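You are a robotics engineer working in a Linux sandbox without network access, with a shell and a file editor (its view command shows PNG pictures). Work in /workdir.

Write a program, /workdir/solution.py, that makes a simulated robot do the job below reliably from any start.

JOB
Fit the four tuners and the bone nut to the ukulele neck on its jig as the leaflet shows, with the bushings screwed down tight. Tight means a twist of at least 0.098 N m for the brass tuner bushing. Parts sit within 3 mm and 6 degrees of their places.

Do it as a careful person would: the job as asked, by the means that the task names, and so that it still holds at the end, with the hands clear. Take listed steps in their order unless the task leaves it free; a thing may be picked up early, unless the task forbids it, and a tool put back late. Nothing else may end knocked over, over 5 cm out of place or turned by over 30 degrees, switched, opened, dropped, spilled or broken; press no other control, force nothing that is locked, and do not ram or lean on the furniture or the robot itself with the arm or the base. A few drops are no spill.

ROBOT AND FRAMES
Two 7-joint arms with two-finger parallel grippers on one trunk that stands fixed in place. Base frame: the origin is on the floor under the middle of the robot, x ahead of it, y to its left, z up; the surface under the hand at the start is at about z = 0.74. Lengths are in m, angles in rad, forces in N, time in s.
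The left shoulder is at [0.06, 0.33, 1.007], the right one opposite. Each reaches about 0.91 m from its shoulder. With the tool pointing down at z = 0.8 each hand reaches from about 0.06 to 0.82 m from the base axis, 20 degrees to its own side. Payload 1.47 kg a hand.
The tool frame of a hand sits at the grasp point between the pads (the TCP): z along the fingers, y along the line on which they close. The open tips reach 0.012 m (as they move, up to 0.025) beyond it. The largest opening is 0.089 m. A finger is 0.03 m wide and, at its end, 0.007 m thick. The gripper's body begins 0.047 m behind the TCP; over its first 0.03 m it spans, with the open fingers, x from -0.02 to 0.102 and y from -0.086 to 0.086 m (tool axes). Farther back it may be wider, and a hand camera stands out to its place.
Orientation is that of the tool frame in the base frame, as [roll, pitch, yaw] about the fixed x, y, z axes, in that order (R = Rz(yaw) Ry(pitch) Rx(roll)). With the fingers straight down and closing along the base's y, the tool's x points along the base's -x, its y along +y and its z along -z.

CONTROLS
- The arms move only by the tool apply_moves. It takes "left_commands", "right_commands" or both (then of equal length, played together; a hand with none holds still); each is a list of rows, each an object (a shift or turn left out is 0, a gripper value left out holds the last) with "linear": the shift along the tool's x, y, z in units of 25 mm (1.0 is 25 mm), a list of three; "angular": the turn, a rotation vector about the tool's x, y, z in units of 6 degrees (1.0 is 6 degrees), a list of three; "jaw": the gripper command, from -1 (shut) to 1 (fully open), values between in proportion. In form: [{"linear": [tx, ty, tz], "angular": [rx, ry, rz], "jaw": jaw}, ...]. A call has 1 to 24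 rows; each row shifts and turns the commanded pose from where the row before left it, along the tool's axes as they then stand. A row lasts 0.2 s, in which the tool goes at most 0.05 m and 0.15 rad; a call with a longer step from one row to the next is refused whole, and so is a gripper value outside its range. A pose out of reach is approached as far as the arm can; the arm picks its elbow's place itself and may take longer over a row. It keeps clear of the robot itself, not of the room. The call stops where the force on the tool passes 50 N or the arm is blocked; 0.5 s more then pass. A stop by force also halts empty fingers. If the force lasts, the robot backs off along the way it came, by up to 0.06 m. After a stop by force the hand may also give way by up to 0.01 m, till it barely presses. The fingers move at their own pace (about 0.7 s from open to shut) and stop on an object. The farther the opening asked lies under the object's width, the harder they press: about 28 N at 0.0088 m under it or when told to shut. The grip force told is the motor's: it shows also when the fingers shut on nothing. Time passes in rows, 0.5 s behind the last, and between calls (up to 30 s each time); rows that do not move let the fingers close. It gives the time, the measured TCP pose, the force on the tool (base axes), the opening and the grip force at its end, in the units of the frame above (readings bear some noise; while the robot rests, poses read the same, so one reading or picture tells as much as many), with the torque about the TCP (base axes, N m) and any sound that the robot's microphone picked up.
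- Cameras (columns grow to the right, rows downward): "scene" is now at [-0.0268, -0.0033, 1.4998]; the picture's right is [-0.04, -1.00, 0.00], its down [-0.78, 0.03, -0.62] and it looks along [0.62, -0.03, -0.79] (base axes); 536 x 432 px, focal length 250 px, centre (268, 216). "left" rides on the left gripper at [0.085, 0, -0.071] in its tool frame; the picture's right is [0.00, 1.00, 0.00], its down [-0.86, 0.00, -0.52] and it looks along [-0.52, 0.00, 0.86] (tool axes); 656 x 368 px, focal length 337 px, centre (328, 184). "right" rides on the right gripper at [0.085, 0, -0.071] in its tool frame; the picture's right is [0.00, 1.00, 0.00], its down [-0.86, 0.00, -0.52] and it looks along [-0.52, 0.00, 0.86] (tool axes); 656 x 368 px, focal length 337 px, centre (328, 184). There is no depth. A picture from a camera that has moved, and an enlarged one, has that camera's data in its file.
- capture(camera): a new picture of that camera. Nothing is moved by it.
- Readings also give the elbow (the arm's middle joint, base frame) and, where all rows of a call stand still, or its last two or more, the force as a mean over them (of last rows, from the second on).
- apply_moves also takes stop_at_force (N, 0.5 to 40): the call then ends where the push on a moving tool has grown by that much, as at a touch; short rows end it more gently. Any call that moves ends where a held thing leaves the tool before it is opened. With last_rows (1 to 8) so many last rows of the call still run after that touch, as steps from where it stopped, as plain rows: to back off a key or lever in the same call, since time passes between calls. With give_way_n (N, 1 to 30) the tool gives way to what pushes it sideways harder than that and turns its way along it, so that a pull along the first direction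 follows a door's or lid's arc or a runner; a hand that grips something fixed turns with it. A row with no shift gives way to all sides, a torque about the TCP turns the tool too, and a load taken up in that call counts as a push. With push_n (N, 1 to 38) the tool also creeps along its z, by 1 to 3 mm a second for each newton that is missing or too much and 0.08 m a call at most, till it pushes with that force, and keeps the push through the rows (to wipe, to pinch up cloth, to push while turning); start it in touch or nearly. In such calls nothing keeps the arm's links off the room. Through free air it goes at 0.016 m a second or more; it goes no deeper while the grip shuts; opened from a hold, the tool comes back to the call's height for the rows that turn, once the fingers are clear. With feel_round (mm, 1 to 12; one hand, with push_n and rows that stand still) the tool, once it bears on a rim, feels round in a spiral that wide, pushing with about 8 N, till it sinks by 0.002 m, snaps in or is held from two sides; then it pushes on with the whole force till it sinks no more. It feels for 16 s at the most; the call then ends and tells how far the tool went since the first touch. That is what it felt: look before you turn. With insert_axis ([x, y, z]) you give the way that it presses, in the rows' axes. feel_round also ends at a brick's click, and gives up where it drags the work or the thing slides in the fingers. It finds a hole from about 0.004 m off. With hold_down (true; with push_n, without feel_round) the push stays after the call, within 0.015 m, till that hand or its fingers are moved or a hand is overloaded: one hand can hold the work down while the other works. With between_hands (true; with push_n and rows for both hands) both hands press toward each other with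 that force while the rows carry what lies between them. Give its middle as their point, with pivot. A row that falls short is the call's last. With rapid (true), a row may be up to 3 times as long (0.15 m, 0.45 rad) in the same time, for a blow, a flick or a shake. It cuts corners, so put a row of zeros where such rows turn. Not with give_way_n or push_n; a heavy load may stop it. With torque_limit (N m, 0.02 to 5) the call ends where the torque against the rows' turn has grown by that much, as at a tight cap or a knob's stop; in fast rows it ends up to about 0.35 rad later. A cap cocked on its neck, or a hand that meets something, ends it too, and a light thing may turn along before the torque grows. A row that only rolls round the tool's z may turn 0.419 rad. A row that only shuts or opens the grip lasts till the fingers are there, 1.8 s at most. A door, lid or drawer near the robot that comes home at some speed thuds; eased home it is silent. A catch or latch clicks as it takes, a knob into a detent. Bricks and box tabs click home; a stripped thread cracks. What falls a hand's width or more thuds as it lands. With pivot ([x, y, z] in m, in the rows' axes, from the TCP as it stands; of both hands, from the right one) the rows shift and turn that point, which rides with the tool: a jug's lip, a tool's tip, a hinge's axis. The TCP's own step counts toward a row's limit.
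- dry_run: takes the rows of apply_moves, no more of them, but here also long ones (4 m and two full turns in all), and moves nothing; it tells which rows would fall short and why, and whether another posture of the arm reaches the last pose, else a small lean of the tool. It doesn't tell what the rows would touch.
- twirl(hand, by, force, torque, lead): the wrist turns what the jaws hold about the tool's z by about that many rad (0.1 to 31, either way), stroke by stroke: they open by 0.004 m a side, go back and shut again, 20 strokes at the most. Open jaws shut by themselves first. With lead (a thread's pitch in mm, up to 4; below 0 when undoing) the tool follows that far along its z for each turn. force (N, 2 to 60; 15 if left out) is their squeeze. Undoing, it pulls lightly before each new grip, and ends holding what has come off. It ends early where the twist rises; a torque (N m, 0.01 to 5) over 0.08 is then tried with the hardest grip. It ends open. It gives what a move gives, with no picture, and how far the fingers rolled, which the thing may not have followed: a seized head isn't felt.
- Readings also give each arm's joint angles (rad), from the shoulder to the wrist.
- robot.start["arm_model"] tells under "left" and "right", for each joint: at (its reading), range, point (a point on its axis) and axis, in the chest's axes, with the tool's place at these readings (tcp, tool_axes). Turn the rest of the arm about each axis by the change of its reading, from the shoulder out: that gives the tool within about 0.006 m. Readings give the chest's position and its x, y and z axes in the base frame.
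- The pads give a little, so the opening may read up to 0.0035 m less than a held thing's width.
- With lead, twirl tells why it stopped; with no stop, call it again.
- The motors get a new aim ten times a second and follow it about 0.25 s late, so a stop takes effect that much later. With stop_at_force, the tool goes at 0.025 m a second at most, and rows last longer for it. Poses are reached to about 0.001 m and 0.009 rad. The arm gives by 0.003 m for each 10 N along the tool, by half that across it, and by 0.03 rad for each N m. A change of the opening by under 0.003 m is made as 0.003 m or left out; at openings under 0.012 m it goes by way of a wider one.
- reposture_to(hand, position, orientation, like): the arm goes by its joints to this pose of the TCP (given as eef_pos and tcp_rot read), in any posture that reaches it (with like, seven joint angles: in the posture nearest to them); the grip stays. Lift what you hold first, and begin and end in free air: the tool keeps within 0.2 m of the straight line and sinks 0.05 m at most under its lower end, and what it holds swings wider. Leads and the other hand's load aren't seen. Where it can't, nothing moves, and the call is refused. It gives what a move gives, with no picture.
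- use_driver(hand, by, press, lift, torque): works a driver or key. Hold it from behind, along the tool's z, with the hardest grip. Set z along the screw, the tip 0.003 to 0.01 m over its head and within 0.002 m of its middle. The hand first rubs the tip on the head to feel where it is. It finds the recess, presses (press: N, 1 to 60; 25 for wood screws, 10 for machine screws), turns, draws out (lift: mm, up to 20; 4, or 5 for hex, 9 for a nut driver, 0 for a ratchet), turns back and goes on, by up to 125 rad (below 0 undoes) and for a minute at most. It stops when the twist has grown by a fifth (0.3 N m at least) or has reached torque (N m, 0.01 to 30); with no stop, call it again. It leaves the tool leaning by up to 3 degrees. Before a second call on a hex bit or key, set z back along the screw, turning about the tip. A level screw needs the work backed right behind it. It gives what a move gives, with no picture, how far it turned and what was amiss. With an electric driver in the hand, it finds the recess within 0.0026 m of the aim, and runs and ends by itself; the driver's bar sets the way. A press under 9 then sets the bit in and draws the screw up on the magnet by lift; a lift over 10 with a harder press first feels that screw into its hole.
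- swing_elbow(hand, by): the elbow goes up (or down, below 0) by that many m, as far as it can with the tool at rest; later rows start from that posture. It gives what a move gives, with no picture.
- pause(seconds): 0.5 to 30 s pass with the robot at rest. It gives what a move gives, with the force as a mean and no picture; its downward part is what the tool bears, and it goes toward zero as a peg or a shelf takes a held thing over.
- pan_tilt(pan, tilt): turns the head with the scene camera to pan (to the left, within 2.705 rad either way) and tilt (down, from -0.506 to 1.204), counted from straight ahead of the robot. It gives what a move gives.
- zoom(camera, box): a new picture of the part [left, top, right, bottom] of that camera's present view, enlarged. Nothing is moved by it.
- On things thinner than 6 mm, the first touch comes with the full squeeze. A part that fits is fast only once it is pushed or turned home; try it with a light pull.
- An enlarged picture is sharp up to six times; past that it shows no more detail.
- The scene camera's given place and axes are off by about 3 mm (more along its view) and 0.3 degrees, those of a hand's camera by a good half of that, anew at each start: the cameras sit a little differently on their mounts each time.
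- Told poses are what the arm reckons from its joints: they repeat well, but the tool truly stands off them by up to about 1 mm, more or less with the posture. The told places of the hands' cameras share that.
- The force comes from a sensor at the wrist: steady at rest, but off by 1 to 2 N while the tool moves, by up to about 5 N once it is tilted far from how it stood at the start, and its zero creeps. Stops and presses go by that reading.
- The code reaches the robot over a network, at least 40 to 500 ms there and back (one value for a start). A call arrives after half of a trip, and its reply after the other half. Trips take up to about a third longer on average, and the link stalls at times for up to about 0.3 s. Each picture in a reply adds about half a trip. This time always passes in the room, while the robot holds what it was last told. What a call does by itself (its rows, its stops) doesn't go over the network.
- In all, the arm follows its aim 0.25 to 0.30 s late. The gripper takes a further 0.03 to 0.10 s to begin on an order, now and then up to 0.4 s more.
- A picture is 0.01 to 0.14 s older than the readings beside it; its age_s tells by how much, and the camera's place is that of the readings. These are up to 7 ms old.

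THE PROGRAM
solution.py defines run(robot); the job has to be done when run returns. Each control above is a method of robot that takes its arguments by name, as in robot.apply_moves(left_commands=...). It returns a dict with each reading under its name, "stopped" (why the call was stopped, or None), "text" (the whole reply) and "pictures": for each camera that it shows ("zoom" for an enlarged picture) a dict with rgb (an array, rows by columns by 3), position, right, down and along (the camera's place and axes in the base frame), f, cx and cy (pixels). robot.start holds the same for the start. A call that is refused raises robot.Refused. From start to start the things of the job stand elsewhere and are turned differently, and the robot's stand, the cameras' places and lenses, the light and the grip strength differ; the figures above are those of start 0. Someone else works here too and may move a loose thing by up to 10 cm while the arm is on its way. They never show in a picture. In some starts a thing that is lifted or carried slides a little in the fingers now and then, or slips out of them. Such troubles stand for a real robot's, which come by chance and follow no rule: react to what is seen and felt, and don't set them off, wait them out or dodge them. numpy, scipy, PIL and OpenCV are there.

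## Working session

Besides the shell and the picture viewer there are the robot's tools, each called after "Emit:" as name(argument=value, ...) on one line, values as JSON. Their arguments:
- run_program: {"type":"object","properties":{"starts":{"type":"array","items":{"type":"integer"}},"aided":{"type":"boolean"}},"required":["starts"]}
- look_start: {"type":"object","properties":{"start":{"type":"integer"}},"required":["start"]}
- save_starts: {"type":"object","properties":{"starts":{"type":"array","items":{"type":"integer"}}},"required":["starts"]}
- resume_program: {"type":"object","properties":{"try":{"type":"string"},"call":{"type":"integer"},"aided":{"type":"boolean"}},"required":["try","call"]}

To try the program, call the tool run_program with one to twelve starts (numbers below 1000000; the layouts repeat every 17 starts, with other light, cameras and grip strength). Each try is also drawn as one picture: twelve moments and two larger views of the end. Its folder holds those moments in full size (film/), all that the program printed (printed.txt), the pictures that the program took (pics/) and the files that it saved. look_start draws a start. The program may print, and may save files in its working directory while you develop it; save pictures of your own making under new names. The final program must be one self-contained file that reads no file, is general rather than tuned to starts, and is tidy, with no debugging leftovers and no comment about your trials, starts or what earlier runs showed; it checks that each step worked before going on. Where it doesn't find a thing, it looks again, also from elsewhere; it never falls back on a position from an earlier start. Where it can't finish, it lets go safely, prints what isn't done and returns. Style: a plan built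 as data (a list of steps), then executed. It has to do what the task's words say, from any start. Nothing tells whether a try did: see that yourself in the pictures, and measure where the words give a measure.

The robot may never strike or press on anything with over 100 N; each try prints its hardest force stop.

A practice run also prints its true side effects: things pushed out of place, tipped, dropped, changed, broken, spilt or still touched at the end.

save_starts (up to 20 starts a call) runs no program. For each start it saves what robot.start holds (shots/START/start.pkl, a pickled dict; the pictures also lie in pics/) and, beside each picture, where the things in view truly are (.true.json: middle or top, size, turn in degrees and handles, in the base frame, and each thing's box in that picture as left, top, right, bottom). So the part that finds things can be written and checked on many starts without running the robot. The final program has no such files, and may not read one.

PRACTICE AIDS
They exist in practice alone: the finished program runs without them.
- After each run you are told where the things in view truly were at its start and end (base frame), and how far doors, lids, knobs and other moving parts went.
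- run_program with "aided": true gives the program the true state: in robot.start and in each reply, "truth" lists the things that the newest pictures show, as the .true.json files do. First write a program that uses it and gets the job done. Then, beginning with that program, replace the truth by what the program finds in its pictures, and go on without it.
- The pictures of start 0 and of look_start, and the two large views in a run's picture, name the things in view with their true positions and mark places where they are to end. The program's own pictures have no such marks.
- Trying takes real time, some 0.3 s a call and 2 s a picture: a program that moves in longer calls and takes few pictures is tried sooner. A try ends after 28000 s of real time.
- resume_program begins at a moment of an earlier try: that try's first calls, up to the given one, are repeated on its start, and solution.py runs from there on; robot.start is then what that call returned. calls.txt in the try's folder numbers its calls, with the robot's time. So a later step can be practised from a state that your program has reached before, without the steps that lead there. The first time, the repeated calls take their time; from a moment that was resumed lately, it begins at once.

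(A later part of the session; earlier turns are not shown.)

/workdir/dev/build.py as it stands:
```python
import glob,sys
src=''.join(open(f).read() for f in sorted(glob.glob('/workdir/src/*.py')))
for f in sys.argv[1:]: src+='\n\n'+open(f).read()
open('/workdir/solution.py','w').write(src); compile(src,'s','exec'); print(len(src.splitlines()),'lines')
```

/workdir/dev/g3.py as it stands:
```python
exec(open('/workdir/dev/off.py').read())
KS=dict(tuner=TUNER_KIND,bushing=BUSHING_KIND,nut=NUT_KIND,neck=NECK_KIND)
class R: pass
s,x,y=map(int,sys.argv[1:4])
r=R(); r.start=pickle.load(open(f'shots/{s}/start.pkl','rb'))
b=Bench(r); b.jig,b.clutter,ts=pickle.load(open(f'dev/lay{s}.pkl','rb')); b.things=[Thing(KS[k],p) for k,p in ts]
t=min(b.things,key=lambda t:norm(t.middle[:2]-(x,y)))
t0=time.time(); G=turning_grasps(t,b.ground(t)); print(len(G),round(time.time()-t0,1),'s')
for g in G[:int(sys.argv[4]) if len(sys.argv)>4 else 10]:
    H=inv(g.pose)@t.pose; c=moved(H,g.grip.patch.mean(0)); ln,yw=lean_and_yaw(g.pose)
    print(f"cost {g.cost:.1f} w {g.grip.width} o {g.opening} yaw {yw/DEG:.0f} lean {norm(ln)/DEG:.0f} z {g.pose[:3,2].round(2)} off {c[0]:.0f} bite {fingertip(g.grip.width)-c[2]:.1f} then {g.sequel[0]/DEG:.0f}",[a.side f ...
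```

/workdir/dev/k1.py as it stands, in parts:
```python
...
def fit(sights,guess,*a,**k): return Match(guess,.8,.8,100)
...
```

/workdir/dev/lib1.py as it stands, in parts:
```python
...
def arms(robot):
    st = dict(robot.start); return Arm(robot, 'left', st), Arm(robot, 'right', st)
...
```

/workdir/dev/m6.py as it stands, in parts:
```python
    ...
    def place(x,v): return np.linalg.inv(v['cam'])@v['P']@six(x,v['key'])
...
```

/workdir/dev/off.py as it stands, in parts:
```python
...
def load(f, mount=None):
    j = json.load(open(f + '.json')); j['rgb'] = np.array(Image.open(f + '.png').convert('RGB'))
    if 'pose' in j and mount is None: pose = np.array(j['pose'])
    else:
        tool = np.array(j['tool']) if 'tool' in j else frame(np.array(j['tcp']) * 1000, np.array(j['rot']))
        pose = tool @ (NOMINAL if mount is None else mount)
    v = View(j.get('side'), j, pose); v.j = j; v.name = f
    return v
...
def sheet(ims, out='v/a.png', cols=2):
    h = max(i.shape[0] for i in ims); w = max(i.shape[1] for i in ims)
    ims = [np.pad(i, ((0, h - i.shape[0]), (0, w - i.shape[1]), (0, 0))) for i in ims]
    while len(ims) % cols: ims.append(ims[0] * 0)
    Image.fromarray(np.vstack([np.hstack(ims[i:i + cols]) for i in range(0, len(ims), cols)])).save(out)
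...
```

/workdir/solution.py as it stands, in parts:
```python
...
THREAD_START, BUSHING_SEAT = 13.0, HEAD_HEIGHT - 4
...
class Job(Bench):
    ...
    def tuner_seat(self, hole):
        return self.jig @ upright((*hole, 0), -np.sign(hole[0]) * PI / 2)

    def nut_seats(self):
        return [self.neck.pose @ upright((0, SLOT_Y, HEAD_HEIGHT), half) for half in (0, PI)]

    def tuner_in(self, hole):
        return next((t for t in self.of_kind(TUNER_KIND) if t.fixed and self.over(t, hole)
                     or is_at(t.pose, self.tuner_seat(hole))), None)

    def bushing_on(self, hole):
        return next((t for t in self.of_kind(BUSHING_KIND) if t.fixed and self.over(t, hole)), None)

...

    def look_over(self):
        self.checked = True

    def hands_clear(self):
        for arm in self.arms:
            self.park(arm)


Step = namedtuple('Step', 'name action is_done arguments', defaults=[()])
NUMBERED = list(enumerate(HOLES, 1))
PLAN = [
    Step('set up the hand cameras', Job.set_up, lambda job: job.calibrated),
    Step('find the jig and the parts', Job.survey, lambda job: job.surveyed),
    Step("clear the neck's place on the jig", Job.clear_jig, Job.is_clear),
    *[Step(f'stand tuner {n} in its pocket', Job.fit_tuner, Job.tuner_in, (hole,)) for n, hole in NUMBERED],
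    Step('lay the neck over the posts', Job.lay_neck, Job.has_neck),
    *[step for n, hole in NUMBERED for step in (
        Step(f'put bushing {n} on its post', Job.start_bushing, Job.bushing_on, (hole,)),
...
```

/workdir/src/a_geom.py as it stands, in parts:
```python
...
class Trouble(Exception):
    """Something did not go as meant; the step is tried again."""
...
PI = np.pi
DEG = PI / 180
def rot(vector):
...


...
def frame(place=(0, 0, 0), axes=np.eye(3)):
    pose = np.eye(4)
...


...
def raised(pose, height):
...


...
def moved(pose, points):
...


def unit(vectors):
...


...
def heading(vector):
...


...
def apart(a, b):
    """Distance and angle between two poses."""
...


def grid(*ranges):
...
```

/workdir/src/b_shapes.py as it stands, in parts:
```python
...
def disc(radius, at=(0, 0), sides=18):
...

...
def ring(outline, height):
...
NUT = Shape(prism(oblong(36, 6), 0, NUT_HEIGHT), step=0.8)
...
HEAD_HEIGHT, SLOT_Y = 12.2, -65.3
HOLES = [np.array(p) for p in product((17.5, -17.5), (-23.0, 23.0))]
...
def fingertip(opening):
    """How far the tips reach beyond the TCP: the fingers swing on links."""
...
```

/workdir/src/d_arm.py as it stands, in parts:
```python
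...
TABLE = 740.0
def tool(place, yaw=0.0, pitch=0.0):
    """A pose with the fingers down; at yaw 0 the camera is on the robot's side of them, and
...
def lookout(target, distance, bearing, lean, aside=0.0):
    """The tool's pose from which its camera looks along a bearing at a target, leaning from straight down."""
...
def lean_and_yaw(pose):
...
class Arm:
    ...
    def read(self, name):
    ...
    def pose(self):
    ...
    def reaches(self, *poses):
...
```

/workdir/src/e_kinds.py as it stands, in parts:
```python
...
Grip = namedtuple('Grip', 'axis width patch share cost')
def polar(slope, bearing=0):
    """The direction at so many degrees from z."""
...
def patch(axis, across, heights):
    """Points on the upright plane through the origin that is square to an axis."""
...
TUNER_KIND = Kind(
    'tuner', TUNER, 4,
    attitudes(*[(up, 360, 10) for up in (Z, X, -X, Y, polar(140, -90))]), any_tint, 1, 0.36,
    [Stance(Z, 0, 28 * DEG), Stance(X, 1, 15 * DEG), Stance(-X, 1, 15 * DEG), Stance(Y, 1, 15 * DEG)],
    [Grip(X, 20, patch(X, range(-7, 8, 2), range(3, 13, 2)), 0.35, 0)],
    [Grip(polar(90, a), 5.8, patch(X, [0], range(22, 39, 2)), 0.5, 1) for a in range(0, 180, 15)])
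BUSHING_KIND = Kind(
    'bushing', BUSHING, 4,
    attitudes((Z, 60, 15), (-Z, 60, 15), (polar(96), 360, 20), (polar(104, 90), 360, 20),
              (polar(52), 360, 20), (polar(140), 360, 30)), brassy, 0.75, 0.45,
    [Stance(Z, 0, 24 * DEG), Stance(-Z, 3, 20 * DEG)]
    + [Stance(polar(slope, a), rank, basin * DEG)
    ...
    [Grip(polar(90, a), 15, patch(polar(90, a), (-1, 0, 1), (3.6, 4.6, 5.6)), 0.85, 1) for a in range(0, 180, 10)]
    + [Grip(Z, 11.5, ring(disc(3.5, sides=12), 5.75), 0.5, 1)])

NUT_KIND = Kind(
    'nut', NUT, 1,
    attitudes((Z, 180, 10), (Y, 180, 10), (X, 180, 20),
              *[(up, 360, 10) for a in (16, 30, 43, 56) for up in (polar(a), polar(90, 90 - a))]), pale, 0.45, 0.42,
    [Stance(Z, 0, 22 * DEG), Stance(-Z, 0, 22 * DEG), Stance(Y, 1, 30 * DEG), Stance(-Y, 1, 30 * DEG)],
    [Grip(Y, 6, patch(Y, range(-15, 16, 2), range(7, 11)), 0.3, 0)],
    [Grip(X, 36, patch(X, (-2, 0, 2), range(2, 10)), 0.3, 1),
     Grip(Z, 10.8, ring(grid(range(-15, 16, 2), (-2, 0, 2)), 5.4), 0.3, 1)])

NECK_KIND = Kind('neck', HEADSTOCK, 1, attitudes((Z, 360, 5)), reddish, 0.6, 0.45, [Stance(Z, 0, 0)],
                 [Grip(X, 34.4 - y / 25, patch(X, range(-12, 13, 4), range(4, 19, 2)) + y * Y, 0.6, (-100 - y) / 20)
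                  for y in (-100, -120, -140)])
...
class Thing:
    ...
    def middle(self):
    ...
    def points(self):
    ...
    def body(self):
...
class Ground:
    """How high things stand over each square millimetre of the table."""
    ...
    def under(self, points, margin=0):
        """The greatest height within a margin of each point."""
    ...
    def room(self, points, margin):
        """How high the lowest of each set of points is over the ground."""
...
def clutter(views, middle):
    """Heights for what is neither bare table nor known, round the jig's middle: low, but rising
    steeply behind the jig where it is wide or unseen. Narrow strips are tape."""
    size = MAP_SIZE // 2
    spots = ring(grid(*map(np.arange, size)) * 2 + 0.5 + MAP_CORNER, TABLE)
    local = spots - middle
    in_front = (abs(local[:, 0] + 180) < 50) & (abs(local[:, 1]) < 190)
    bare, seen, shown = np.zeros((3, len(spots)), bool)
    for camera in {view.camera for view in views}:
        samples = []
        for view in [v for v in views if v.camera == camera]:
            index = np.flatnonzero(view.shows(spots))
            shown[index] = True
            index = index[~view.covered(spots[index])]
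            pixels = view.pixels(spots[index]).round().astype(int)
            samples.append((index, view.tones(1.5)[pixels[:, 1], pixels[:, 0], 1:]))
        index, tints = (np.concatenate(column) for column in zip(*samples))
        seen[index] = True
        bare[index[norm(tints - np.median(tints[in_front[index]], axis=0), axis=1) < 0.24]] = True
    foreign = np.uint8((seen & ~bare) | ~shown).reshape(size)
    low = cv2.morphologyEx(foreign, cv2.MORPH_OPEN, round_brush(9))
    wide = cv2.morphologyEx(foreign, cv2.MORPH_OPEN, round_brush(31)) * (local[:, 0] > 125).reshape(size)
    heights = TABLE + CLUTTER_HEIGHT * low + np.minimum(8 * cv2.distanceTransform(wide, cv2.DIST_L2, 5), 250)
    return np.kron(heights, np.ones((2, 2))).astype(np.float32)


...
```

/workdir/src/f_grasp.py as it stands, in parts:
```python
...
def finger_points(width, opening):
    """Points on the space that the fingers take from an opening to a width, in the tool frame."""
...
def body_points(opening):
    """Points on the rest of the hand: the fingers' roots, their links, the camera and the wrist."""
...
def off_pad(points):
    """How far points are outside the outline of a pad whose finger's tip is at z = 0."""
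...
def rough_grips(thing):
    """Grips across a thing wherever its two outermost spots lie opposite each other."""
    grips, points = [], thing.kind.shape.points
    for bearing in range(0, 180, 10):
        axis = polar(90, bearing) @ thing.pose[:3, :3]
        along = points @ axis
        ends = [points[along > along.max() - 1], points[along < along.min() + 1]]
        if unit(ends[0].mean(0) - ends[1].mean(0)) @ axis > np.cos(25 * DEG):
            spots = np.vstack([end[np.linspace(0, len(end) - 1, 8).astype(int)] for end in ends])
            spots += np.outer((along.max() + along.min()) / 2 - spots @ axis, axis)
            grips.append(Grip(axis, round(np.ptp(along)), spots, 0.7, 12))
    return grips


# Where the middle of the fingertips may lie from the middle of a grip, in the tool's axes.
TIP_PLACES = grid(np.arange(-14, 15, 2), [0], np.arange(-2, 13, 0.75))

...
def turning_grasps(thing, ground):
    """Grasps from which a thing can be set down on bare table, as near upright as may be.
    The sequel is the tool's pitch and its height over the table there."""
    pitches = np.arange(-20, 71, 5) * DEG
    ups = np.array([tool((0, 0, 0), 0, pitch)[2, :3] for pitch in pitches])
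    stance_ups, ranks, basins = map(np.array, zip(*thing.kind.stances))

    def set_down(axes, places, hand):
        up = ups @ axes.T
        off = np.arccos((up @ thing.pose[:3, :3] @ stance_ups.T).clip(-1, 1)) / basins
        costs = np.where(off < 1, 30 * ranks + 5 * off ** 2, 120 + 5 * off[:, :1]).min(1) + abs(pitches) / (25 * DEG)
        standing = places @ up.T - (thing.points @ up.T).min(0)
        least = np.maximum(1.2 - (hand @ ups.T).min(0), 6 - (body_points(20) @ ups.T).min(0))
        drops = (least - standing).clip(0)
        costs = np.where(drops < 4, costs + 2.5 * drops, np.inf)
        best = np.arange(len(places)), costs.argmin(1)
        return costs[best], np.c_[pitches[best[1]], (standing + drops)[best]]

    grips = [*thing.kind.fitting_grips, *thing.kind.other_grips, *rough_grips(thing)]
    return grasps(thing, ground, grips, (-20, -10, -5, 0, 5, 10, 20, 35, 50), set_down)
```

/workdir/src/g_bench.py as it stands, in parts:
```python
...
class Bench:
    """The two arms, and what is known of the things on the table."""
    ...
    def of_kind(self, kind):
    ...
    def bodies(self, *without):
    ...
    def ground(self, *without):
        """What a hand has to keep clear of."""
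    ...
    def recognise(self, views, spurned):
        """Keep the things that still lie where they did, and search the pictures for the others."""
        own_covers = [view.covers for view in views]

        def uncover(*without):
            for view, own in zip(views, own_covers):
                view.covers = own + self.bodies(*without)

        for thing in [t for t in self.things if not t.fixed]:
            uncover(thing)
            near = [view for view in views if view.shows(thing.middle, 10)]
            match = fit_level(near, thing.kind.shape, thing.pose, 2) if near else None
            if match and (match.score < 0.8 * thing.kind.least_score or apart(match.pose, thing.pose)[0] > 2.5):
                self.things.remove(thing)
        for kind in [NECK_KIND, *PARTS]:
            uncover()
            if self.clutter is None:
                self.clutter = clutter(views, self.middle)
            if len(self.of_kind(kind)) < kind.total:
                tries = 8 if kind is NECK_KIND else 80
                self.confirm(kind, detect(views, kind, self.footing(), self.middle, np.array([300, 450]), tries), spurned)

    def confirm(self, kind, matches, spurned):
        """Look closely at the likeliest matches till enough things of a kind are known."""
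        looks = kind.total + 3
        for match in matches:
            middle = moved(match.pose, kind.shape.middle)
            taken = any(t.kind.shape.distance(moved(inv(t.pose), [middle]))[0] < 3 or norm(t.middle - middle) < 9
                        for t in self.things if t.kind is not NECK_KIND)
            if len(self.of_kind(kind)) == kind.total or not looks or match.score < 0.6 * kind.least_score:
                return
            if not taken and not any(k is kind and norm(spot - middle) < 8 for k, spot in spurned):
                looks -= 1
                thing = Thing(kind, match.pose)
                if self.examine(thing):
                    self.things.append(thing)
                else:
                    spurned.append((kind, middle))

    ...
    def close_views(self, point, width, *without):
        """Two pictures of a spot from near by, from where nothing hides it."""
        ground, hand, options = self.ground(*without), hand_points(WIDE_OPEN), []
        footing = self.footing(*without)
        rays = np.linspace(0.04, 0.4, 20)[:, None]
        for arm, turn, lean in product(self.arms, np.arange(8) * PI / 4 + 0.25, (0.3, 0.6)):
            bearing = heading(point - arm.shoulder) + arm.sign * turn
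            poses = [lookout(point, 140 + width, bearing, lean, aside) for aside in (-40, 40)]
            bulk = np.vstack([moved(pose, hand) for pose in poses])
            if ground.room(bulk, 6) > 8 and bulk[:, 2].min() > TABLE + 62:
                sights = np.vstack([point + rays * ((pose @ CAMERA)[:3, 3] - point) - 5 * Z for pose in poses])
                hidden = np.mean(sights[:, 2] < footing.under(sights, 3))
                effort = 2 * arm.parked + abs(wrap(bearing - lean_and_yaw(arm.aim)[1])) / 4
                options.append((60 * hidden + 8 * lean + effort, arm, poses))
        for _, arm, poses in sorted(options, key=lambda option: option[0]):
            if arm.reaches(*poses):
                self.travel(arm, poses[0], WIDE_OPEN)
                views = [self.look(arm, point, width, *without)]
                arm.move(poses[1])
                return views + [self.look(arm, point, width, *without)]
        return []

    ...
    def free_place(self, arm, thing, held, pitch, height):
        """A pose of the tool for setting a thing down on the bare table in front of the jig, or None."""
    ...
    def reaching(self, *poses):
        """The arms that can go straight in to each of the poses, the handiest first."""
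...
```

View /workdir/v/a.png

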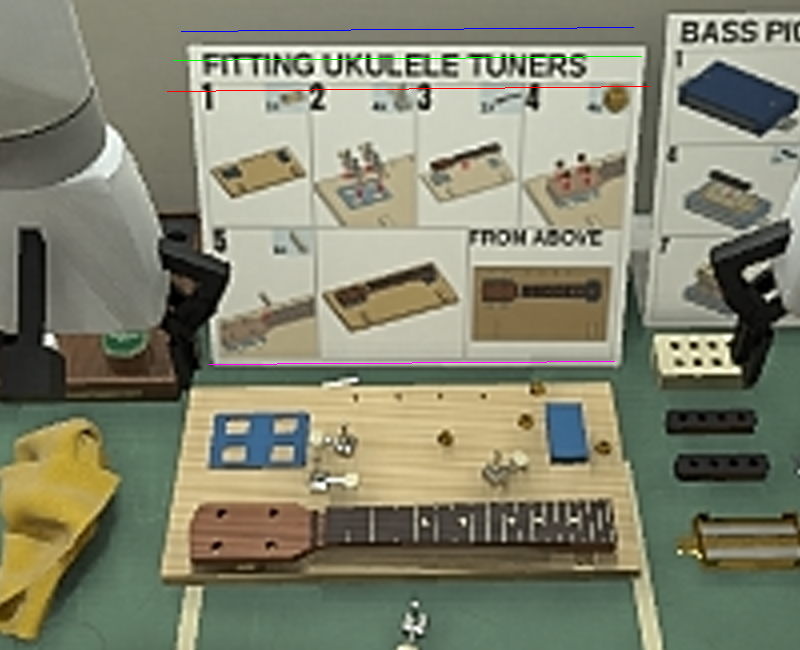

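```bash
cd /workdir; cat dev/k0.py; cat dev/sv.py; cat dev/s9.py
```

```text
exec(open('/workdir/dev/sv.py').read())
for s in map(int,sys.argv[1:]):
    V=views(s,[f's{i}' for i in range(6)]); c=true(s,'jig')[0][0]
    J=register(V,frame(c+(40,135.5,3))).pose; Nk=J@frame((-119.8,0,10))
    for v in V: v.covers+=[(JIG_BULK,J),(NECK,Nk)]
    h=clutter(V,c); out=[('neck',Nk)]
    g2=Ground([(JIG_BULK,J),(NECK,Nk)],np.where(h>TABLE+26,h,TABLE).astype(np.float32))
    for k,K in (('tuner',TUNER_KIND),('bushing',BUSHING_KIND),('nut',NUT_KIND)):
        ms=detect(V,K,g2,c,np.array([260,280]),80)
        for tc,yaw,tl in true(s,k):
            m=[m for m in ms if norm(moved(m.pose,K.shape.middle)-tc)<3.5 and abs(abs(tilt(m.pose)/DEG-90)-abs(tl-90))<15]
            if not m: print(s,k,'miss',tc,tl); continue
            out.append((k,at_rest([v for v in V if v.shows(tc)],K,m[0].pose,g2)))
            print(s,k,tl,round(tilt(out[-1][1])/DEG),(moved(out[-1][1],K.shape.middle)-tc).round(1)) if tl else 0
    pickle.dump((J,h,out),open(f'dev/lay{s}.pkl','wb'))
exec(open('/workdir/dev/off.py').read())
M=pickle.load(open('/workdir/dev/mounts.pkl','rb'))
LAY=[0,1,2,3,4,5,7,10,11,12,13,16]
def views(s, names):
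    out=[]
    for side in ('left','right'):
        for n in names:
            v=load(f'/workdir/runs/008_start{s}/{side}_{n}',M[s,side]); v.covers=[(fingers(v.j['width']),np.array(v.j['tool']))]; out.append(v)
    return out
NAMES={'tuner':'ukulele tuner','bushing':'brass tuner bushing','nut':'white bone nut','neck':'ukulele neck','jig':'tuner jig board'}
def true(s,k):
    out=[]
    for t in json.load(open(f'/workdir/runs/008_start{s}/truth.json')):
        c=np.array(t['centre'])*1000
        if t['name']==NAMES[k] and all(norm(c-o[0])>4 for o in out): out.append((c,t['yaw'],t['tilt']))
    return out
def atts(ups):
    return np.array([rot(a*Z)@rot(swing(unit(u),Z) if u[2]>-.999 else PI*X) for u,per,st in ups for a in np.arange(0,per,st)*DEG])
exec(open('/workdir/dev/sv.py').read())
for s in map(int,sys.argv[1:]):
    V=views(s,[f's{i}' for i in range(6)]); c=true(s,'jig')[0][0]; J,h,ts=pickle.load(open(f'dev/lay{s}.pkl','rb'))
    R=register(V,J); Nk=ts[0][1]
    for v in V: v.covers+=[(JIG_BULK,J),(NECK,Nk)]
    B=[(JIG_BULK,J),(NECK,Nk)]; H=np.where(h>TABLE+26,h,TABLE).astype(np.float32); out=[f'{s} jig {R.score:.2f}']
    for k,K in (('tuner',TUNER_KIND),('bushing',BUSHING_KIND),('nut',NUT_KIND)):
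        ms=detect(V,K,Ground(B,H),c,np.array([300,450]),80); T=true(s,k); mid=lambda m:moved(m.pose,K.shape.middle)
        sc=[max([m.score for m in ms if norm(mid(m)-tc)<3.5],default=0) for tc,_,_ in T]
        f=[m for m in ms if all(norm(mid(m)-x[0])>K.shape.radius for x in T)]
        out.append(f'| {k} {min(sc):.2f}-{max(sc):.2f} false {f[0].score:.2f}')
        B+=[(K.shape,p) for kk,p in ts if kk==k]
    print(*out)
```

```bash
cd /workdir; python3 - <<'E'
import re
def sub(f,a,b):
    s=open(f).read(); assert s.count(a)==1,(f,a,s.count(a)); open(f,'w').write(s.replace(a,b))
sub('src/e_kinds.py','np.minimum(8 * cv2.distanceTransform','np.minimum(4 * cv2.distanceTransform')
sub('src/e_kinds.py',"""    + [Grip(Z, 11.5, ring(disc(3.5, sides=12), 5.75), 0.5, 1)])""",
"""    + [Grip(polar(90, a), 13, patch(polar(90, a), (-1, 1), np.arange(7.5, 11.5)), 0.5, 5) for a in range(0, 180, 10)]
    + [Grip(Z, 11.5, ring(disc(3.5, sides=12), 5.75), 0.5, 1)])""")
sub('src/f_grasp.py','np.arange(-14, 15, 2)','np.arange(-16, 17, 1.6)')
sub('src/f_grasp.py','(-20, -10, -5, 0, 5, 10, 20, 35, 50)','(-20, -15, -10, -5, 0, 5, 10, 15, 20, 35, 50)')
sub('src/g_bench.py',"""        for arm, turn, lean in product(self.arms, np.arange(8) * PI / 4 + 0.25, (0.3, 0.6)):
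            bearing = heading(point - arm.shoulder) + arm.sign * turn
            poses = [lookout(point, 140 + width, bearing, lean, aside) for aside in (-40, 40)]""",
"""        for arm, turn, lean, farther in product(self.arms, np.arange(8) * PI / 4 + 0.25, (0.3, 0.6), (0, 60)):
            bearing = heading(point - arm.shoulder) + arm.sign * turn
            poses = [lookout(point, 140 + width + farther, bearing, lean, aside) for aside in (-40, 40)]""")
sub('src/g_bench.py',"60 * hidden + 8 * lean + effort,","60 * hidden + 8 * lean + farther / 12 + effort,")
E
export OMP_NUM_THREADS=1 OPENBLAS_NUM_THREADS=1
sed -i 's/np.array(\[260,280\]),80)/np.array([260,280]),150)/' dev/k0.py
(python3 dev/k0.py 0 1 2 3 4 5 > /tmp/a1 2>&1 &  python3 dev/k0.py 7 10 11 12 13 16 > /tmp/a2 2>&1; wait); cat /tmp/a1 /tmp/a2
for a in "2 698 73" "13 698 -180" "4 788 -183" "12 773 25"; do echo $a; python3 dev/g3.py $a 60 | awk 'NR<=3 || (!/\[\]/ && n++<4)'; done
```

```text
0 tuner 90 88 [-0.5 -1.2  1. ]
1 bushing 180 176 [-0.7  0.   0.2]
4 bushing 104 102 [-0.2 -0.8  0.1]
4 bushing 96 99 [-0.1  0.   0.2]
5 bushing 96 94 [-1.5 -0.   0.3]
5 nut 55 54 [-1.3 -0.4 -0.2]
7 tuner 90 90 [ 0.  -1.2  0.4]
7 nut 33 33 [-0.4 -0.7 -0.7]
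10 nut 38 38 [-1.1 -0.9  0.3]
12 tuner 90 89 [-0.3 -0.3  0.7]
12 bushing 180 178 [-0.1  0.4 -0.1]
13 tuner 90 88 [-0.3  0.2  0.6]
13 nut 90 89 [0.3 0.3 0.1]
16 bushing 180 178 [-0.2  0.6 -0.1]
2 698 73
0 0.6 s
13 698 -180
0 0.6 s
4 788 -183
15 1.8 s
cost 52.3 w 15 o 23 yaw 180 lean 5 z [ 0.09  0.   -1.  ] off -13 bite 4.8 then 55 []
cost 52.8 w 15 o 23 yaw 180 lean 10 z [ 0.17  0.   -0.98] off -13 bite 4.8 then 60 ['right']
cost 56.8 w 15 o 20 yaw 180 lean 10 z [ 0.17  0.   -0.98] off -13 bite 4.8 then 60 ['right']
cost 80.9 w 15 o 23 yaw -0 lean 10 z [ 0.17  0.   -0.98] off 13 bite 4.8 then -10 ['right']
cost 84.9 w 15 o 20 yaw -0 lean 10 z [ 0.17  0.   -0.98] off 13 bite 4.8 then -10 ['right']
12 773 25
68 2.4 s
cost 43.1 w 41 o 49 yaw -0 lean 0 z [ 0.  0. -1.] off 0 bite 7.8 then 0 []
cost 43.7 w 39 o 47 yaw -20 lean 5 z [ 0.08 -0.03 -1.  ] off -0 bite 4.7 then -5 []
cost 45.3 w 41 o 49 yaw -0 lean 15 z [ 0.26 -0.   -0.97] off 0 bite 5.5 then -15 ['left', 'right']
cost 45.8 w 44 o 52 yaw 10 lean 15 z [ 0.25  0.04 -0.97] off 5 bite 5.5 then -15 ['left', 'right']
cost 46.3 w 41 o 49 yaw 180 lean 20 z [ 0.34 -0.   -0.94] off -2 bite 4.7 then 20 ['left', 'right']
cost 46.3 w 41 o 49 yaw -0 lean 20 z [ 0.34 -0.   -0.94] off 2 bite 4.7 then -20 ['left', 'right']
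```

```bash
cd /workdir; cat > /tmp/d.py <<'E'
exec(open('/workdir/dev/off.py').read())
KS=dict(tuner=TUNER_KIND,bushing=BUSHING_KIND,nut=NUT_KIND,neck=NECK_KIND)
class R: pass
for s,x,y in [(2,698,73),(13,698,-180)]:
    r=R(); r.start=pickle.load(open(f'shots/{s}/start.pkl','rb'))
    b=Bench(r); b.jig,b.clutter,ts=pickle.load(open(f'dev/lay{s}.pkl','rb')); b.things=[Thing(KS[k],p) for k,p in ts]
    thing=min(b.things,key=lambda t:norm(t.middle[:2]-(x,y))); ground=b.ground(thing)
    grips=[*thing.kind.fitting_grips, *thing.kind.other_grips, *rough_grips(thing)]
    for grip in grips:
        across = thing.pose[:3, :3] @ grip.axis
        if abs(across[2])>.6: continue
        down, spots = unit(across[2] * across - Z), moved(thing.pose, grip.patch); centre = spots.mean(0)
        for pitch in (0,):
            axes = rot(pitch * DEG * across) @ np.c_[np.cross(across, down), across, down]
            cover = (-off_pad((spots - centre) @ axes - TIP_PLACES[:, None]) / 1.5).clip(0, 1).mean(1)
            tips, cover = TIP_PLACES[cover >= grip.share], cover[cover >= grip.share]
            local = (thing.points[::3] - centre) @ axes
            proud = local[abs(local[:, 1]) > grip.width / 2 + 0.6]
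            free = off_pad(proud - tips[:, None]).min(1, initial=9) > 1.8
            places = centre + (tips - fingertip(grip.width) * Z) @ axes.T
            opening = max(round(grip.width + 5), 12); hand = finger_points(grip.width, opening)
            ok=ground.room(places[:, None] + hand @ axes.T, 1) > 0.9
            print(s,grip.width,across.round(2),len(tips),free.sum(),(ok&free).sum())
E
python3 /tmp/d.py
```

```text
2 6 [-0.97 -0.24 -0.  ] 303 303 0
2 36 [-0.24  0.97 -0.  ] 305 305 0
2 33 [0.34 0.94 0.  ] 77 77 0
2 35 [0.17 0.98 0.  ] 99 99 0
2 36 [0. 1. 0.] 120 120 0
2 36 [-0.17  0.98  0.  ] 118 118 0
2 36 [-0.34  0.94  0.  ] 134 134 0
2 36 [-0.5   0.87  0.  ] 130 130 0
2 35 [-0.64  0.77  0.  ] 98 98 0
13 36 [ 0.53 -0.85  0.  ] 290 290 0
13 10.8 [0.85 0.53 0.02] 303 303 0
13 36 [-0.  1. -0.] 121 121 0
13 37 [-0.17  0.98 -0.  ] 178 178 0
13 37 [-0.34  0.94  0.  ] 174 174 0
13 36 [-0.5   0.87  0.  ] 129 129 0
13 37 [-0.64  0.77  0.  ] 163 163 0
13 38 [-0.77  0.64  0.  ] 185 185 0
13 37 [-0.87  0.5   0.  ] 154 154 0
13 35 [-0.94  0.34  0.  ] 99 99 0
```

```bash
cd /workdir; cat >> /tmp/d.py <<'E'
            if abs(across[0])<.1:
                P=places[:, None] + hand @ axes.T; rm=ground.room(P,1); i=rm.argmax(); j=(P[i][:,2]-ground.under(P[i],1)).argmin(); print(rm.max(),tips[i],P[i][j],ground.under(P[i][j],1))
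                print((ground.under(np.c_[np.arange(680,740,2),np.full(30,y+22)])-740).astype(int))
E
python3 /tmp/d.py | grep -v "^[0-9]* [0-9.]* \["
```

```text
-1.4071428555980674 [-11.2   0.    7. ] [697.00637404  91.07132841 738.59285714] 740.0
[18 18 18 18  0  0  0  0  0  0  0  0  0  0  0  0  0  0  0  0  0  0  0  0
  0  0 29 33 37 41]
-1.8305094990770385 [-8.    0.    4.75] [ 698.41398338 -158.65740421  738.1694905 ] 740.0
[18 18 18 18  0  0  0  0  0  0  0  0  0  0  0  0  0  0  0  0  0  0  0  0
  0  0  0  0  0  0]
```

```bash
cd /workdir; cat > dev/sub.py <<'E'
def sub(f,a,b):
    f='/workdir/src/'+f; s=open(f).read(); assert s.count(a)==1,(f,a,s.count(a)); open(f,'w').write(s.replace(a,b))
E
python3 - <<'E'
exec(open('/workdir/dev/sub.py').read())
sub('f_grasp.py',"""            spots = np.vstack([end[np.linspace(0, len(end) - 1, 8).astype(int)] for end in ends])
""","""            spots = np.vstack([(end.mean(0), end[(end @ thing.pose[2, :3]).argmax()]) for end in ends])
""")
sub('f_grasp.py',"spots, 0.7, 12))","spots, 0.77, 12))")
E
for a in "2 698 73" "13 698 -180"  "12 773 25"; do echo $a; python3 dev/g3.py $a 60 | awk 'NR<=3 || (!/\[\]/ && n++<4)'; done
export OMP_NUM_THREADS=1 OPENBLAS_NUM_THREADS=1
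(python3 dev/k1.py 0 1 2 3 4 5 > /tmp/a1 2>&1 &  python3 dev/k1.py 7 10 11 12 13 16 > /tmp/a2 2>&1; wait); cat /tmp/a1 /tmp/a2 | cut -c1-170
```

```text
2 698 73
6 0.5 s
cost 14.0 w 36 o 44 yaw -0 lean 0 z [ 0.  0. -1.] off 10 bite 5.5 then 0 ['left']
cost 15.5 w 36 o 44 yaw -0 lean 5 z [ 0.09  0.   -1.  ] off 10 bite 5.5 then -5 ['left']
cost 18.0 w 36 o 41 yaw -0 lean 0 z [ 0.  0. -1.] off 10 bite 5.5 then 0 ['left']
cost 19.5 w 36 o 41 yaw -0 lean 5 z [ 0.09  0.   -1.  ] off 10 bite 5.5 then -5 ['left']
13 698 -180
0 0.5 s
12 773 25
97 2.6 s
cost 42.1 w 41 o 49 yaw -0 lean 0 z [ 0.  0. -1.] off 0 bite 7.0 then 0 []
cost 42.5 w 39 o 47 yaw -20 lean 5 z [ 0.08 -0.03 -1.  ] off 0 bite 6.2 then -5 []
cost 43.4 w 41 o 49 yaw -0 lean 15 z [ 0.26 -0.   -0.97] off 0 bite 8.5 then -15 ['left', 'right']
cost 43.4 w 41 o 49 yaw 180 lean 15 z [ 0.26 -0.   -0.97] off -0 bite 8.5 then 15 ['left', 'right']
cost 44.0 w 44 o 52 yaw 10 lean 15 z [ 0.25  0.04 -0.97] off 3 bite 7.7 then -15 ['left', 'right']
cost 44.5 w 41 o 49 yaw -0 lean 20 z [ 0.34 -0.   -0.94] off 3 bite 9.2 then -20 ['left', 'right']
--- 0 scan 12 
   r tuner [722. -52. 751.] tilt 88 cost 42.4 w 46 o 54 lean 0 off 2 bite 7.0 then 0
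   r tuner [400.  62. 750.] tilt 90 cost 5.9 w 5.8 o 14 lean 10 off -5 bite 4.0 then 70Done: tuners, neck, bushings and nut are fitted.
    432 calls 99 pics 17 takes 40 s
--- 1 scan 12 
   r bushing [ 655. -115.  746.] tilt 176 cost 80.0 w 15 o 23 lean 10 off -6 bite 3.2 then 60
   l bushing [399.  82. 747.] tilt 98 cost 35.1 w 15 o 23 lean 0 off -11 bite 4.0 then 50
   l bushing [399. 162. 747.] tilt 50 cost 5.7 w 15 o 23 lean 0 off -11 bite 3.3 then 45Done: tuners, neck, bushings and nut are fitted.
    437 calls 99 pics 17 takes 35 s
--- 2 scan 12 
   l nut [698.  73. 745.] tilt 0 cost 14.0 w 36 o 44 lean 0 off 10 bite 5.5 then 0Done: tuners, neck, bushings and nut are fitted.
    440 calls 99 pics 17 takes 44 s
--- 3 scan 12 Done: tuners, neck, bushings and nut are fitted.
    408 calls 96 pics 16 takes 35 s
--- 4 scan 12 
   r bushing [ 794. -183.  747.] tilt 99 cost 51.1 w 15 o 23 lean 10 off -13 bite 5.5 then 60
   r bushing [500.  63. 747.] tilt 50 cost 5.7 w 15 o 23 lean 0 off -11 bite 3.3 then 45
   r bushing [ 616. -212.  747.] tilt 102 cost 47.0 w 16 o 24 lean 0 off -8 bite 4.8 then 60
   r bushing [500.  63. 747.] tilt 50 cost 5.7 w 15 o 23 lean 0 off -11 bite 3.3 then 45Done: tuners, neck, bushings and nut are fitted.
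    456 calls 102 pics 18 takes 41 s
--- 5 scan 12 
   r bushing [ 637. -205.  747.] tilt 94 cost 39.9 w 15 o 23 lean 4 off -11 bite 4.0 then 45
   r bushing [449.  63. 747.] tilt 50 cost 5.7 w 15 o 23 lean 0 off -11 bite 3.3 then 45
   r nut [ 706. -205.  758.] tilt 54 cost 6.4 w 6 o 14 lean 37 off 0 bite 4.0 then -15Done: tuners, neck, bushings and nut are fitted.
    436 calls 99 pics 17 takes 35 s
--- 7 scan 12 
   r tuner [ 557. -346.  762.] tilt 90 cost 32.9 w 20 o 28 lean 0 off -8 bite 6.3 then 0
   l tuner [400. -38. 762.] tilt 90 cost 9.2 w 20 o 28 lean 20 off -6 bite 0.2 then 60
   r nut [ 647. -314.  754.] tilt 33 cost 4.1 w 6 o 14 lean 36 off 0 bite 5.5 then 0Done: tuners, neck, bushings and nut are fitted.
    408 calls 96 pics 16 takes 26 s
--- 10 scan 12 
   r nut [ 578. -261.  755.] tilt 38 cost 4.3 w 6 o 14 lean 36 off -0 bite 5.5 then 0Done: tuners, neck, bushings and nut are fitted.
    431 calls 96 pics 16 takes 39 s
--- 11 scan 12 Done: tuners, neck, bushings and nut are fitted.
    448 calls 102 pics 18 takes 55 s
--- 12 scan 12 
   l tuner [773.  25. 751.] tilt 89 cost 43.4 w 41 o 49 lean 15 off 0 bite 8.5 then -15
   l tuner [449.  93. 750.] tilt 90 cost 5.9 w 5.8 o 14 lean 10 off -5 bite 4.0 then 70
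   l bushing [755. 122. 746.] tilt 178 cost 92.8 w 15 o 23 lean 5 off 5 bite 4.0 then 0
   l bushing [449. 113. 746.] tilt 180 cost 71.2 w 15 o 23 lean 50 off -11 bite 3.3 then -10
   r bushing [449. 113. 747.] tilt 98 cost 35.1 w 15 o 23 lean 0 off -11 bite 4.0 then 50
   l bushing [449. 113. 747.] tilt 50 cost 5.7 w 15 o 23 lean 0 off -11 bite 3.2 then 45Done: tuners, neck, bushings and nut are fitted.
    490 calls 108 pics 20 takes 51 s
--- 13 scan 12 
   r tuner [ 597. -225.  751.] tilt 88 cost 43.9 w 44 o 52 lean 0 off 5 bite 7.0 then 0
   l tuner [399. -57. 750.] tilt 90 cost 8.4 w 5.8 o 14 lean 20 off -3 bite 3.3 then 65stand the nut in its slot: no hand can get at the nut
Not done: stand the nut in its slot; look the work over
    372 calls 89 pics 14 takes 28 s
--- 16 scan 12 
   r bushing [705. -60. 746.] tilt 178 cost 91.8 w 15 o 23 lean 2 off 3 bite 4.0 then 0
   l bushing [400.  63. 746.] tilt 180 cost 71.2 w 15 o 23 lean 50 off -11 bite 3.2 then -10
   r bushing [400.  63. 747.] tilt 98 cost 35.1 w 15 o 23 lean 0 off -11 bite 4.0 then 50
   r bushing [400.  63. 747.] tilt 50 cost 5.7 w 15 o 23 lean 0 off -11 bite 3.3 then 45Done: tuners, neck, bushings and nut are fitted.
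    453 calls 102 pics 18 takes 50 s
```

```bash
cd /workdir; python3 - <<'E'
exec(open('/workdir/dev/sub.py').read())
sub('f_grasp.py',"spots, 0.77, 12))","spots, 0.7, 12))")
sub('e_kinds.py',"""    [Grip(X, 36, patch(X, (-2, 0, 2), range(2, 10)), 0.3, 1),
     Grip(Z, 10.8, ring(grid(range(-15, 16, 2), (-2, 0, 2)), 5.4), 0.3, 1)])""",
"""    [Grip(X, 36, patch(X, (-2, 0, 2), range(2, 10)), 0.3, 1)]
    + [Grip(axis, width, NUT.middle + grid(range(-6, 7, 2), (-2, 0, 2)) @ [X, side] + x * X, 0.4, 1 + abs(x) / 3)
       for axis, width, side in [(Y, 6, Z), (Z, 10.8, Y)] for x in (-10, 0, 10)])""")
E
for a in "2 698 73" "13 698 -180" "5 706 -205" "7 647 -314" "10 578 -261" ; do echo $a; python3 dev/g3.py $a 60 | awk 'NR<=3 || (!/\[\]/ && n++<2)'; done
```

```text
2 698 73
6 0.7 s
cost 14.0 w 36 o 44 yaw -0 lean 0 z [ 0.  0. -1.] off 10 bite 5.5 then 0 ['left']
cost 15.5 w 36 o 44 yaw -0 lean 5 z [ 0.09  0.   -1.  ] off 10 bite 5.5 then -5 ['left']
cost 18.0 w 36 o 41 yaw -0 lean 0 z [ 0.  0. -1.] off 10 bite 5.5 then 0 ['left']
cost 19.5 w 36 o 41 yaw -0 lean 5 z [ 0.09  0.   -1.  ] off 10 bite 5.5 then -5 ['left']
13 698 -180
8 0.7 s
cost 45.9 w 36 o 44 yaw 0 lean 0 z [ 0. -0. -1.] off 6 bite 3.3 then 0 ['right']
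cost 48.0 w 37 o 45 yaw 10 lean 5 z [ 0.09  0.02 -1.  ] off 10 bite 3.2 then 0 []
cost 49.9 w 36 o 41 yaw 0 lean 0 z [ 0. -0. -1.] off 6 bite 3.3 then 0 ['right']
5 706 -205
140 1.2 s
cost 6.4 w 6 o 14 yaw -73 lean 37 z [ 0.02  0.6  -0.8 ] off 0 bite 4.0 then -15 ['right']
cost 8.0 w 6 o 14 yaw 105 lean 15 z [ 0.15  0.21 -0.97] off -2 bite 0.3 then 40 ['right']
cost 8.2 w 6 o 14 yaw 104 lean 12 z [ 0.17  0.13 -0.98] off -2 bite -1.3 then 45 ['right']
cost 8.3 w 6 o 14 yaw 104 lean 11 z [ 0.19  0.05 -0.98] off -2 bite -2.0 then 50 ['right']
7 647 -314
143 1.3 s
cost 4.1 w 6 o 14 yaw -72 lean 36 z [-0.03  0.59 -0.81] off 0 bite 5.5 then 0 ['right']
cost 5.1 w 6 o 14 yaw -73 lean 22 z [ 0.05  0.37 -0.93] off 2 bite 4.0 then -10 ['right']
cost 5.9 w 6 o 14 yaw -74 lean 17 z [ 0.07  0.29 -0.95] off -0 bite 2.5 then -15 ['right']
cost 6.3 w 6 o 14 yaw -74 lean 13 z [ 0.1   0.21 -0.97] off 8 bite 4.8 then -15 ['right']
10 578 -261
146 1.2 s
cost 4.3 w 6 o 14 yaw -107 lean 36 z [-0.    0.59 -0.81] off -0 bite 5.5 then 0 ['right']
cost 6.3 w 6 o 14 yaw 74 lean 22 z [-0.08  0.37 -0.92] off -0 bite 2.5 then 15 ['right']
cost 6.3 w 6 o 14 yaw -106 lean 22 z [-0.08  0.37 -0.92] off 0 bite 2.5 then -15 ['right']
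cost 7.0 w 6 o 14 yaw -107 lean 36 z [-0.    0.59 -0.81] off -2 bite 2.5 then 0 ['right']
```

```bash
cd /workdir; python3 - <<'E'
exec(open('/workdir/dev/sub.py').read())
sub('h_job.py',"""    def look_over(self):
        self.checked = True
""",'''    def look_over(self):
        """See once more that each part is within the allowed 3 mm and 6 degrees of its place."""
        views = self.close_views(moved(self.neck.pose, (0, -15, HEAD_HEIGHT)), 140, *self.things)
        own_covers = [view.covers for view in views]
        neck = self.neck.pose
        seats = {self.neck: neck, self.of_kind(NUT_KIND)[0]: self.nut_seats()[0]}
        for hole in HOLES:
            seats[self.tuner_in(hole)] = self.tuner_seat(hole)
            seats[self.bushing_on(hole)] = frame(moved(neck, (*hole, BUSHING_SEAT)), self.bushing_on(hole).pose[:3, :3])
        for thing, seat in seats.items():
            for view, own in zip(views, own_covers):
                view.covers = own + self.bodies(thing)
            match = fit([(v, thing.body[0]) for v in views], seat, (1.5, 1.5, 1.5), (0.01, 0.01, 0.06), 2)
            if match.score < 0.6 * thing.kind.least_score or np.greater(apart(match.pose, seat), (3, 6 * DEG)).any():
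                raise Trouble(f'a {thing.kind.name} does not seem to be in its place')
        self.checked = True
''')
sub('g_bench.py',"tries = 8 if kind is NECK_KIND else 80","tries = 8 if kind is NECK_KIND else 140")
sub('g_bench.py',"looks = kind.total + 3","looks = kind.total + 4")
E
python3 dev/k1.py 13 | cut -c1-170; python3 dev/build.py dev/dbg.py
```

```text
--- 13 scan 12 
   r tuner [ 597. -225.  751.] tilt 88 cost 43.9 w 44 o 52 lean 0 off 5 bite 7.0 then 0
   l tuner [399. -57. 750.] tilt 90 cost 8.4 w 5.8 o 14 lean 20 off -3 bite 3.3 then 65
   r nut [ 702. -177.  743.] tilt 89 cost 45.9 w 36 o 44 lean 0 off 6 bite 3.3 then 0
   r nut [399.  63. 743.] tilt 90 cost 35.7 w 10.8 o 19 lean 0 off -0 bite 1.8 then 0
   r nut [399.  63. 743.] tilt 90 cost 35.7 w 10.8 o 19 lean 0 off -0 bite 1.8 then 0
   r nut [399.  63. 743.] tilt 90 cost 35.7 w 10.8 o 19 lean 0 off 0 bite 1.8 then 0
   r nut [399.  63. 743.] tilt 90 cost 35.7 w 10.8 o 19 lean 0 off -0 bite 1.8 then 0
   r nut [399.  63. 743.] tilt 90 cost 35.7 w 10.8 o 19 lean 0 off -0 bite 1.8 then 0stand the nut in its slot: the nut could not be taken upright
Not done: stand the nut in its slot; look the work over
    483 calls 107 pics 20 takes 34 s
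1821 lines
```

```bash
cd /workdir; cat > /tmp/d.py <<'E'
exec(open('/workdir/dev/off.py').read())
t=Thing(NUT_KIND,frame((400,60,743),rot(PI/2*X)))
G=turning_grasps(t,Ground())
for g in [g for g in G if g.grip.width==36][:10]:
    H=inv(g.pose)@t.pose; c=moved(H,g.grip.patch.mean(0)); ln,yw=lean_and_yaw(g.pose)
    print(f"cost {g.cost:.1f} w {g.grip.width} o {g.opening} yaw {yw/DEG:.0f} lean {norm(ln)/DEG:.0f} z {g.pose[:3,2].round(2)} off {c[0]:.0f} bite {fingertip(g.grip.width)-c[2]:.1f} then {g.sequel[0]/DEG:.0f} {g.sequel[1]:.1f}")
E
python3 /tmp/d.py; V=1 python3 dev/k1.py 13 | grep " nut" | cut -c1-200
```

```text
cost 14.1 w 36 o 44 yaw 90 lean 0 z [ 0.  0. -1.] off -10 bite 1.0 then 70 23.2
cost 14.5 w 36 o 44 yaw -90 lean 0 z [ 0.  0. -1.] off -10 bite 1.0 then 70 23.2
cost 18.1 w 36 o 41 yaw 90 lean 0 z [ 0.  0. -1.] off -10 bite 1.0 then 70 23.2
cost 18.5 w 36 o 41 yaw -90 lean 0 z [ 0.  0. -1.] off -10 bite 1.0 then 70 23.2
cost 23.2 w 36 o 44 yaw 90 lean 0 z [ 0.  0. -1.] off -8 bite 3.2 then 70 23.9
cost 27.2 w 36 o 41 yaw 90 lean 0 z [ 0.  0. -1.] off -8 bite 3.2 then 70 23.9
cost 30.7 w 36 o 44 yaw -90 lean 0 z [ 0.  0. -1.] off -10 bite 3.2 then 70 23.2
cost 34.7 w 36 o 41 yaw -90 lean 0 z [ 0.  0. -1.] off -10 bite 3.2 then 70 23.2
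cost 36.9 w 36 o 44 yaw -90 lean 5 z [ 0.   -0.09 -1.  ] off -0 bite 1.0 then 0 26.8
cost 36.9 w 36 o 44 yaw -90 lean 5 z [ 0.    0.09 -1.  ] off 0 bite 1.0 then 0 26.8
   r nut [ 702. -177.  743.] tilt 89 cost 45.9 w 36 o 44 lean 0 off 6 bite 3.3 then 0 -> [395.  58. 766.] -131 [0.9 0.5 0.  2.1 0.  0.6 0. ]
   r nut [399.  63. 743.] tilt 90 cost 35.7 w 10.8 o 19 lean 0 off -0 bite 1.8 then 0 -> [399.  63. 766.] -131 [0.9 0.5 0.  2.  0.  0.6 0. ]
   r nut [399.  63. 743.] tilt 90 cost 35.7 w 10.8 o 19 lean 0 off -0 bite 1.8 then 0 -> [399.  63. 766.] -131 [0.9 0.5 0.  2.  0.  0.6 0. ]
   r nut [399.  63. 743.] tilt 90 cost 35.7 w 10.8 o 19 lean 0 off 0 bite 1.8 then 0 -> [399.  63. 766.] -131 [0.9 0.5 0.  2.  0.  0.6 0. ]
   r nut [399.  63. 743.] tilt 90 cost 35.7 w 10.8 o 19 lean 0 off -0 bite 1.8 then 0 -> [399.  63. 766.] -131 [0.9 0.5 0.  2.  0.  0.6 0. ]
   r nut [399.  63. 743.] tilt 90 cost 35.7 w 10.8 o 19 lean 0 off -0 bite 1.8 then 0 -> [399.  63. 766.] -131 [0.9 0.5 0.  2.  0.  0.6 0. ]stand the nut in its slot: the nut could not be taken uprigh
Not done: stand the nut in its slot; look the work over
```

```bash
cd /workdir; cat > /tmp/d.py <<'E'
exec(open('/workdir/dev/off.py').read())
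KS=dict(tuner=TUNER_KIND,bushing=BUSHING_KIND,nut=NUT_KIND,neck=NECK_KIND)
class R: pass
s=13
r=R(); r.start=pickle.load(open(f'shots/{s}/start.pkl','rb'))
b=Bench(r); b.jig,b.clutter,ts=pickle.load(open(f'dev/lay{s}.pkl','rb'))
for yaw in range(0,180,30):
    t=Thing(NUT_KIND,frame((400,60,743),rot(yaw*DEG*Z)@rot(PI/2*X))); b.things=[t]
    G=turning_grasps(t,b.ground(t))
    for g in G[:2]:
        H=inv(g.pose)@t.pose; c=moved(H,g.grip.patch.mean(0)); ln,yw=lean_and_yaw(g.pose)
        print(yaw,f"cost {g.cost:.1f} w {g.grip.width} o {g.opening} yaw {yw/DEG:.0f} lean {norm(ln)/DEG:.0f} off {c[0]:.0f} bite {fingertip(g.grip.width)-c[2]:.1f} then {g.sequel[0]/DEG:.0f} {g.sequel[1]:.1f}",[(a.side,b.free_place(a,t,H,*g.sequel) is not None) for a in b.reaching(g.pose)])
E
python3 /tmp/d.py
```

```text
0 cost 14.1 w 36 o 44 yaw 90 lean 0 off -10 bite 1.0 then 70 23.2 [('left', False), ('right', False)]
0 cost 14.5 w 36 o 44 yaw -90 lean 0 off -10 bite 1.0 then 70 23.2 [('left', False), ('right', False)]
30 cost 14.1 w 36 o 44 yaw 120 lean 0 off -10 bite 1.0 then 70 23.2 [('left', False), ('right', False)]
30 cost 14.5 w 36 o 44 yaw -60 lean 0 off -10 bite 1.0 then 70 23.2 [('left', False), ('right', False)]
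60 cost 14.1 w 36 o 44 yaw 150 lean 0 off -10 bite 1.0 then 70 23.2 [('left', False), ('right', False)]
60 cost 14.5 w 36 o 44 yaw -30 lean 0 off -10 bite 1.0 then 70 23.2 [('right', False)]
90 cost 14.1 w 36 o 44 yaw 180 lean 0 off -10 bite 1.0 then 70 23.2 [('left', False), ('right', False)]
90 cost 14.5 w 36 o 44 yaw -0 lean 0 off -10 bite 1.0 then 70 23.2 [('left', False), ('right', False)]
120 cost 14.1 w 36 o 44 yaw -150 lean 0 off -10 bite 1.0 then 70 23.2 [('left', False), ('right', False)]
120 cost 14.5 w 36 o 44 yaw 30 lean 0 off -10 bite 1.0 then 70 23.2 [('left', False), ('right', False)]
150 cost 14.1 w 36 o 44 yaw -120 lean 0 off -10 bite 1.0 then 70 23.2 [('left', False), ('right', False)]
150 cost 14.5 w 36 o 44 yaw 60 lean 0 off -10 bite 1.0 then 70 23.2 [('left', False), ('right', False)]
```

```bash
cd /workdir; cat >> /tmp/d.py <<'E'
print()
ground,hand=b.ground(t),body_points(40); held=H; pitch,height=G[0].sequel
pt = np.vstack([disc(radius) for radius in (5, 18, 31, 44)])
spots = b.middle[:2] + grid((-175, -205, -235), range(-190, 191, 20))
spots = spots[ground.under(spots[:, None] + pt, 6).max(1) < TABLE + 1]; print(len(spots))
for arm in b.arms:
  for spot in spots[::5]:
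    o=[]
    for yaw in heading(spot - arm.shoulder[:2]) + np.arange(1, 8) * PI / 4:
        pose = tool((0, 0, TABLE + height), yaw, pitch); pose[:2, 3] = spot - moved(pose @ held, NUT.middle)[:2]
        o.append(f"{ground.room(moved(pose, hand), 6):.0f}{'R' if arm.reaches(pose) else '-'}{'R' if arm.reaches(raised(pose,70)) else '-'}")
    print(arm.side,spot.round(),*o)
print(b.arms[0].limits)
im=cv2.applyColorMap(np.uint8(np.clip((ground.heights[:700:2,100:1300:2][::-1,::-1]-TABLE)*4,0,255)),cv2.COLORMAP_TURBO)[...,::-1]; sheet([im],cols=1)
E
python3 /tmp/d.py | sed -n '13,$p'
```

```text
20
left [ 399. -177.] -16-- -19RR -15RR -16-- -16RR -16RR -16--
left [399. -77.] -19-- -9RR -9RR -16-- -16RR -16RR -16--
left [399.  23.] -9RR -19RR -5RR -16-- -16RR -16RR -5RR
left [399. 123.] -19RR -15RR -16-R -16-- -16-R -16RR -9RR
right [ 399. -177.] -15RR -16RR -16-R -16-- -16-R -16RR -16RR
right [399. -77.] -9RR -16RR -16-R -16-- -16-R -19RR -19RR
right [399.  23.] -5-- -16RR -16RR -16-- -5RR -9RR -9--
right [399. 123.] -12-- -16RR -16RR -16-- -9RR -15RR -19--
[[-3.05433  3.05433]
 [-2.02458  2.05949]
 [-3.05433  3.05433]
 [-0.05236  3.15905]
 [-3.05433  3.05433]
 [-1.65806  3.10669]
 [-3.05433  3.05433]]
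```

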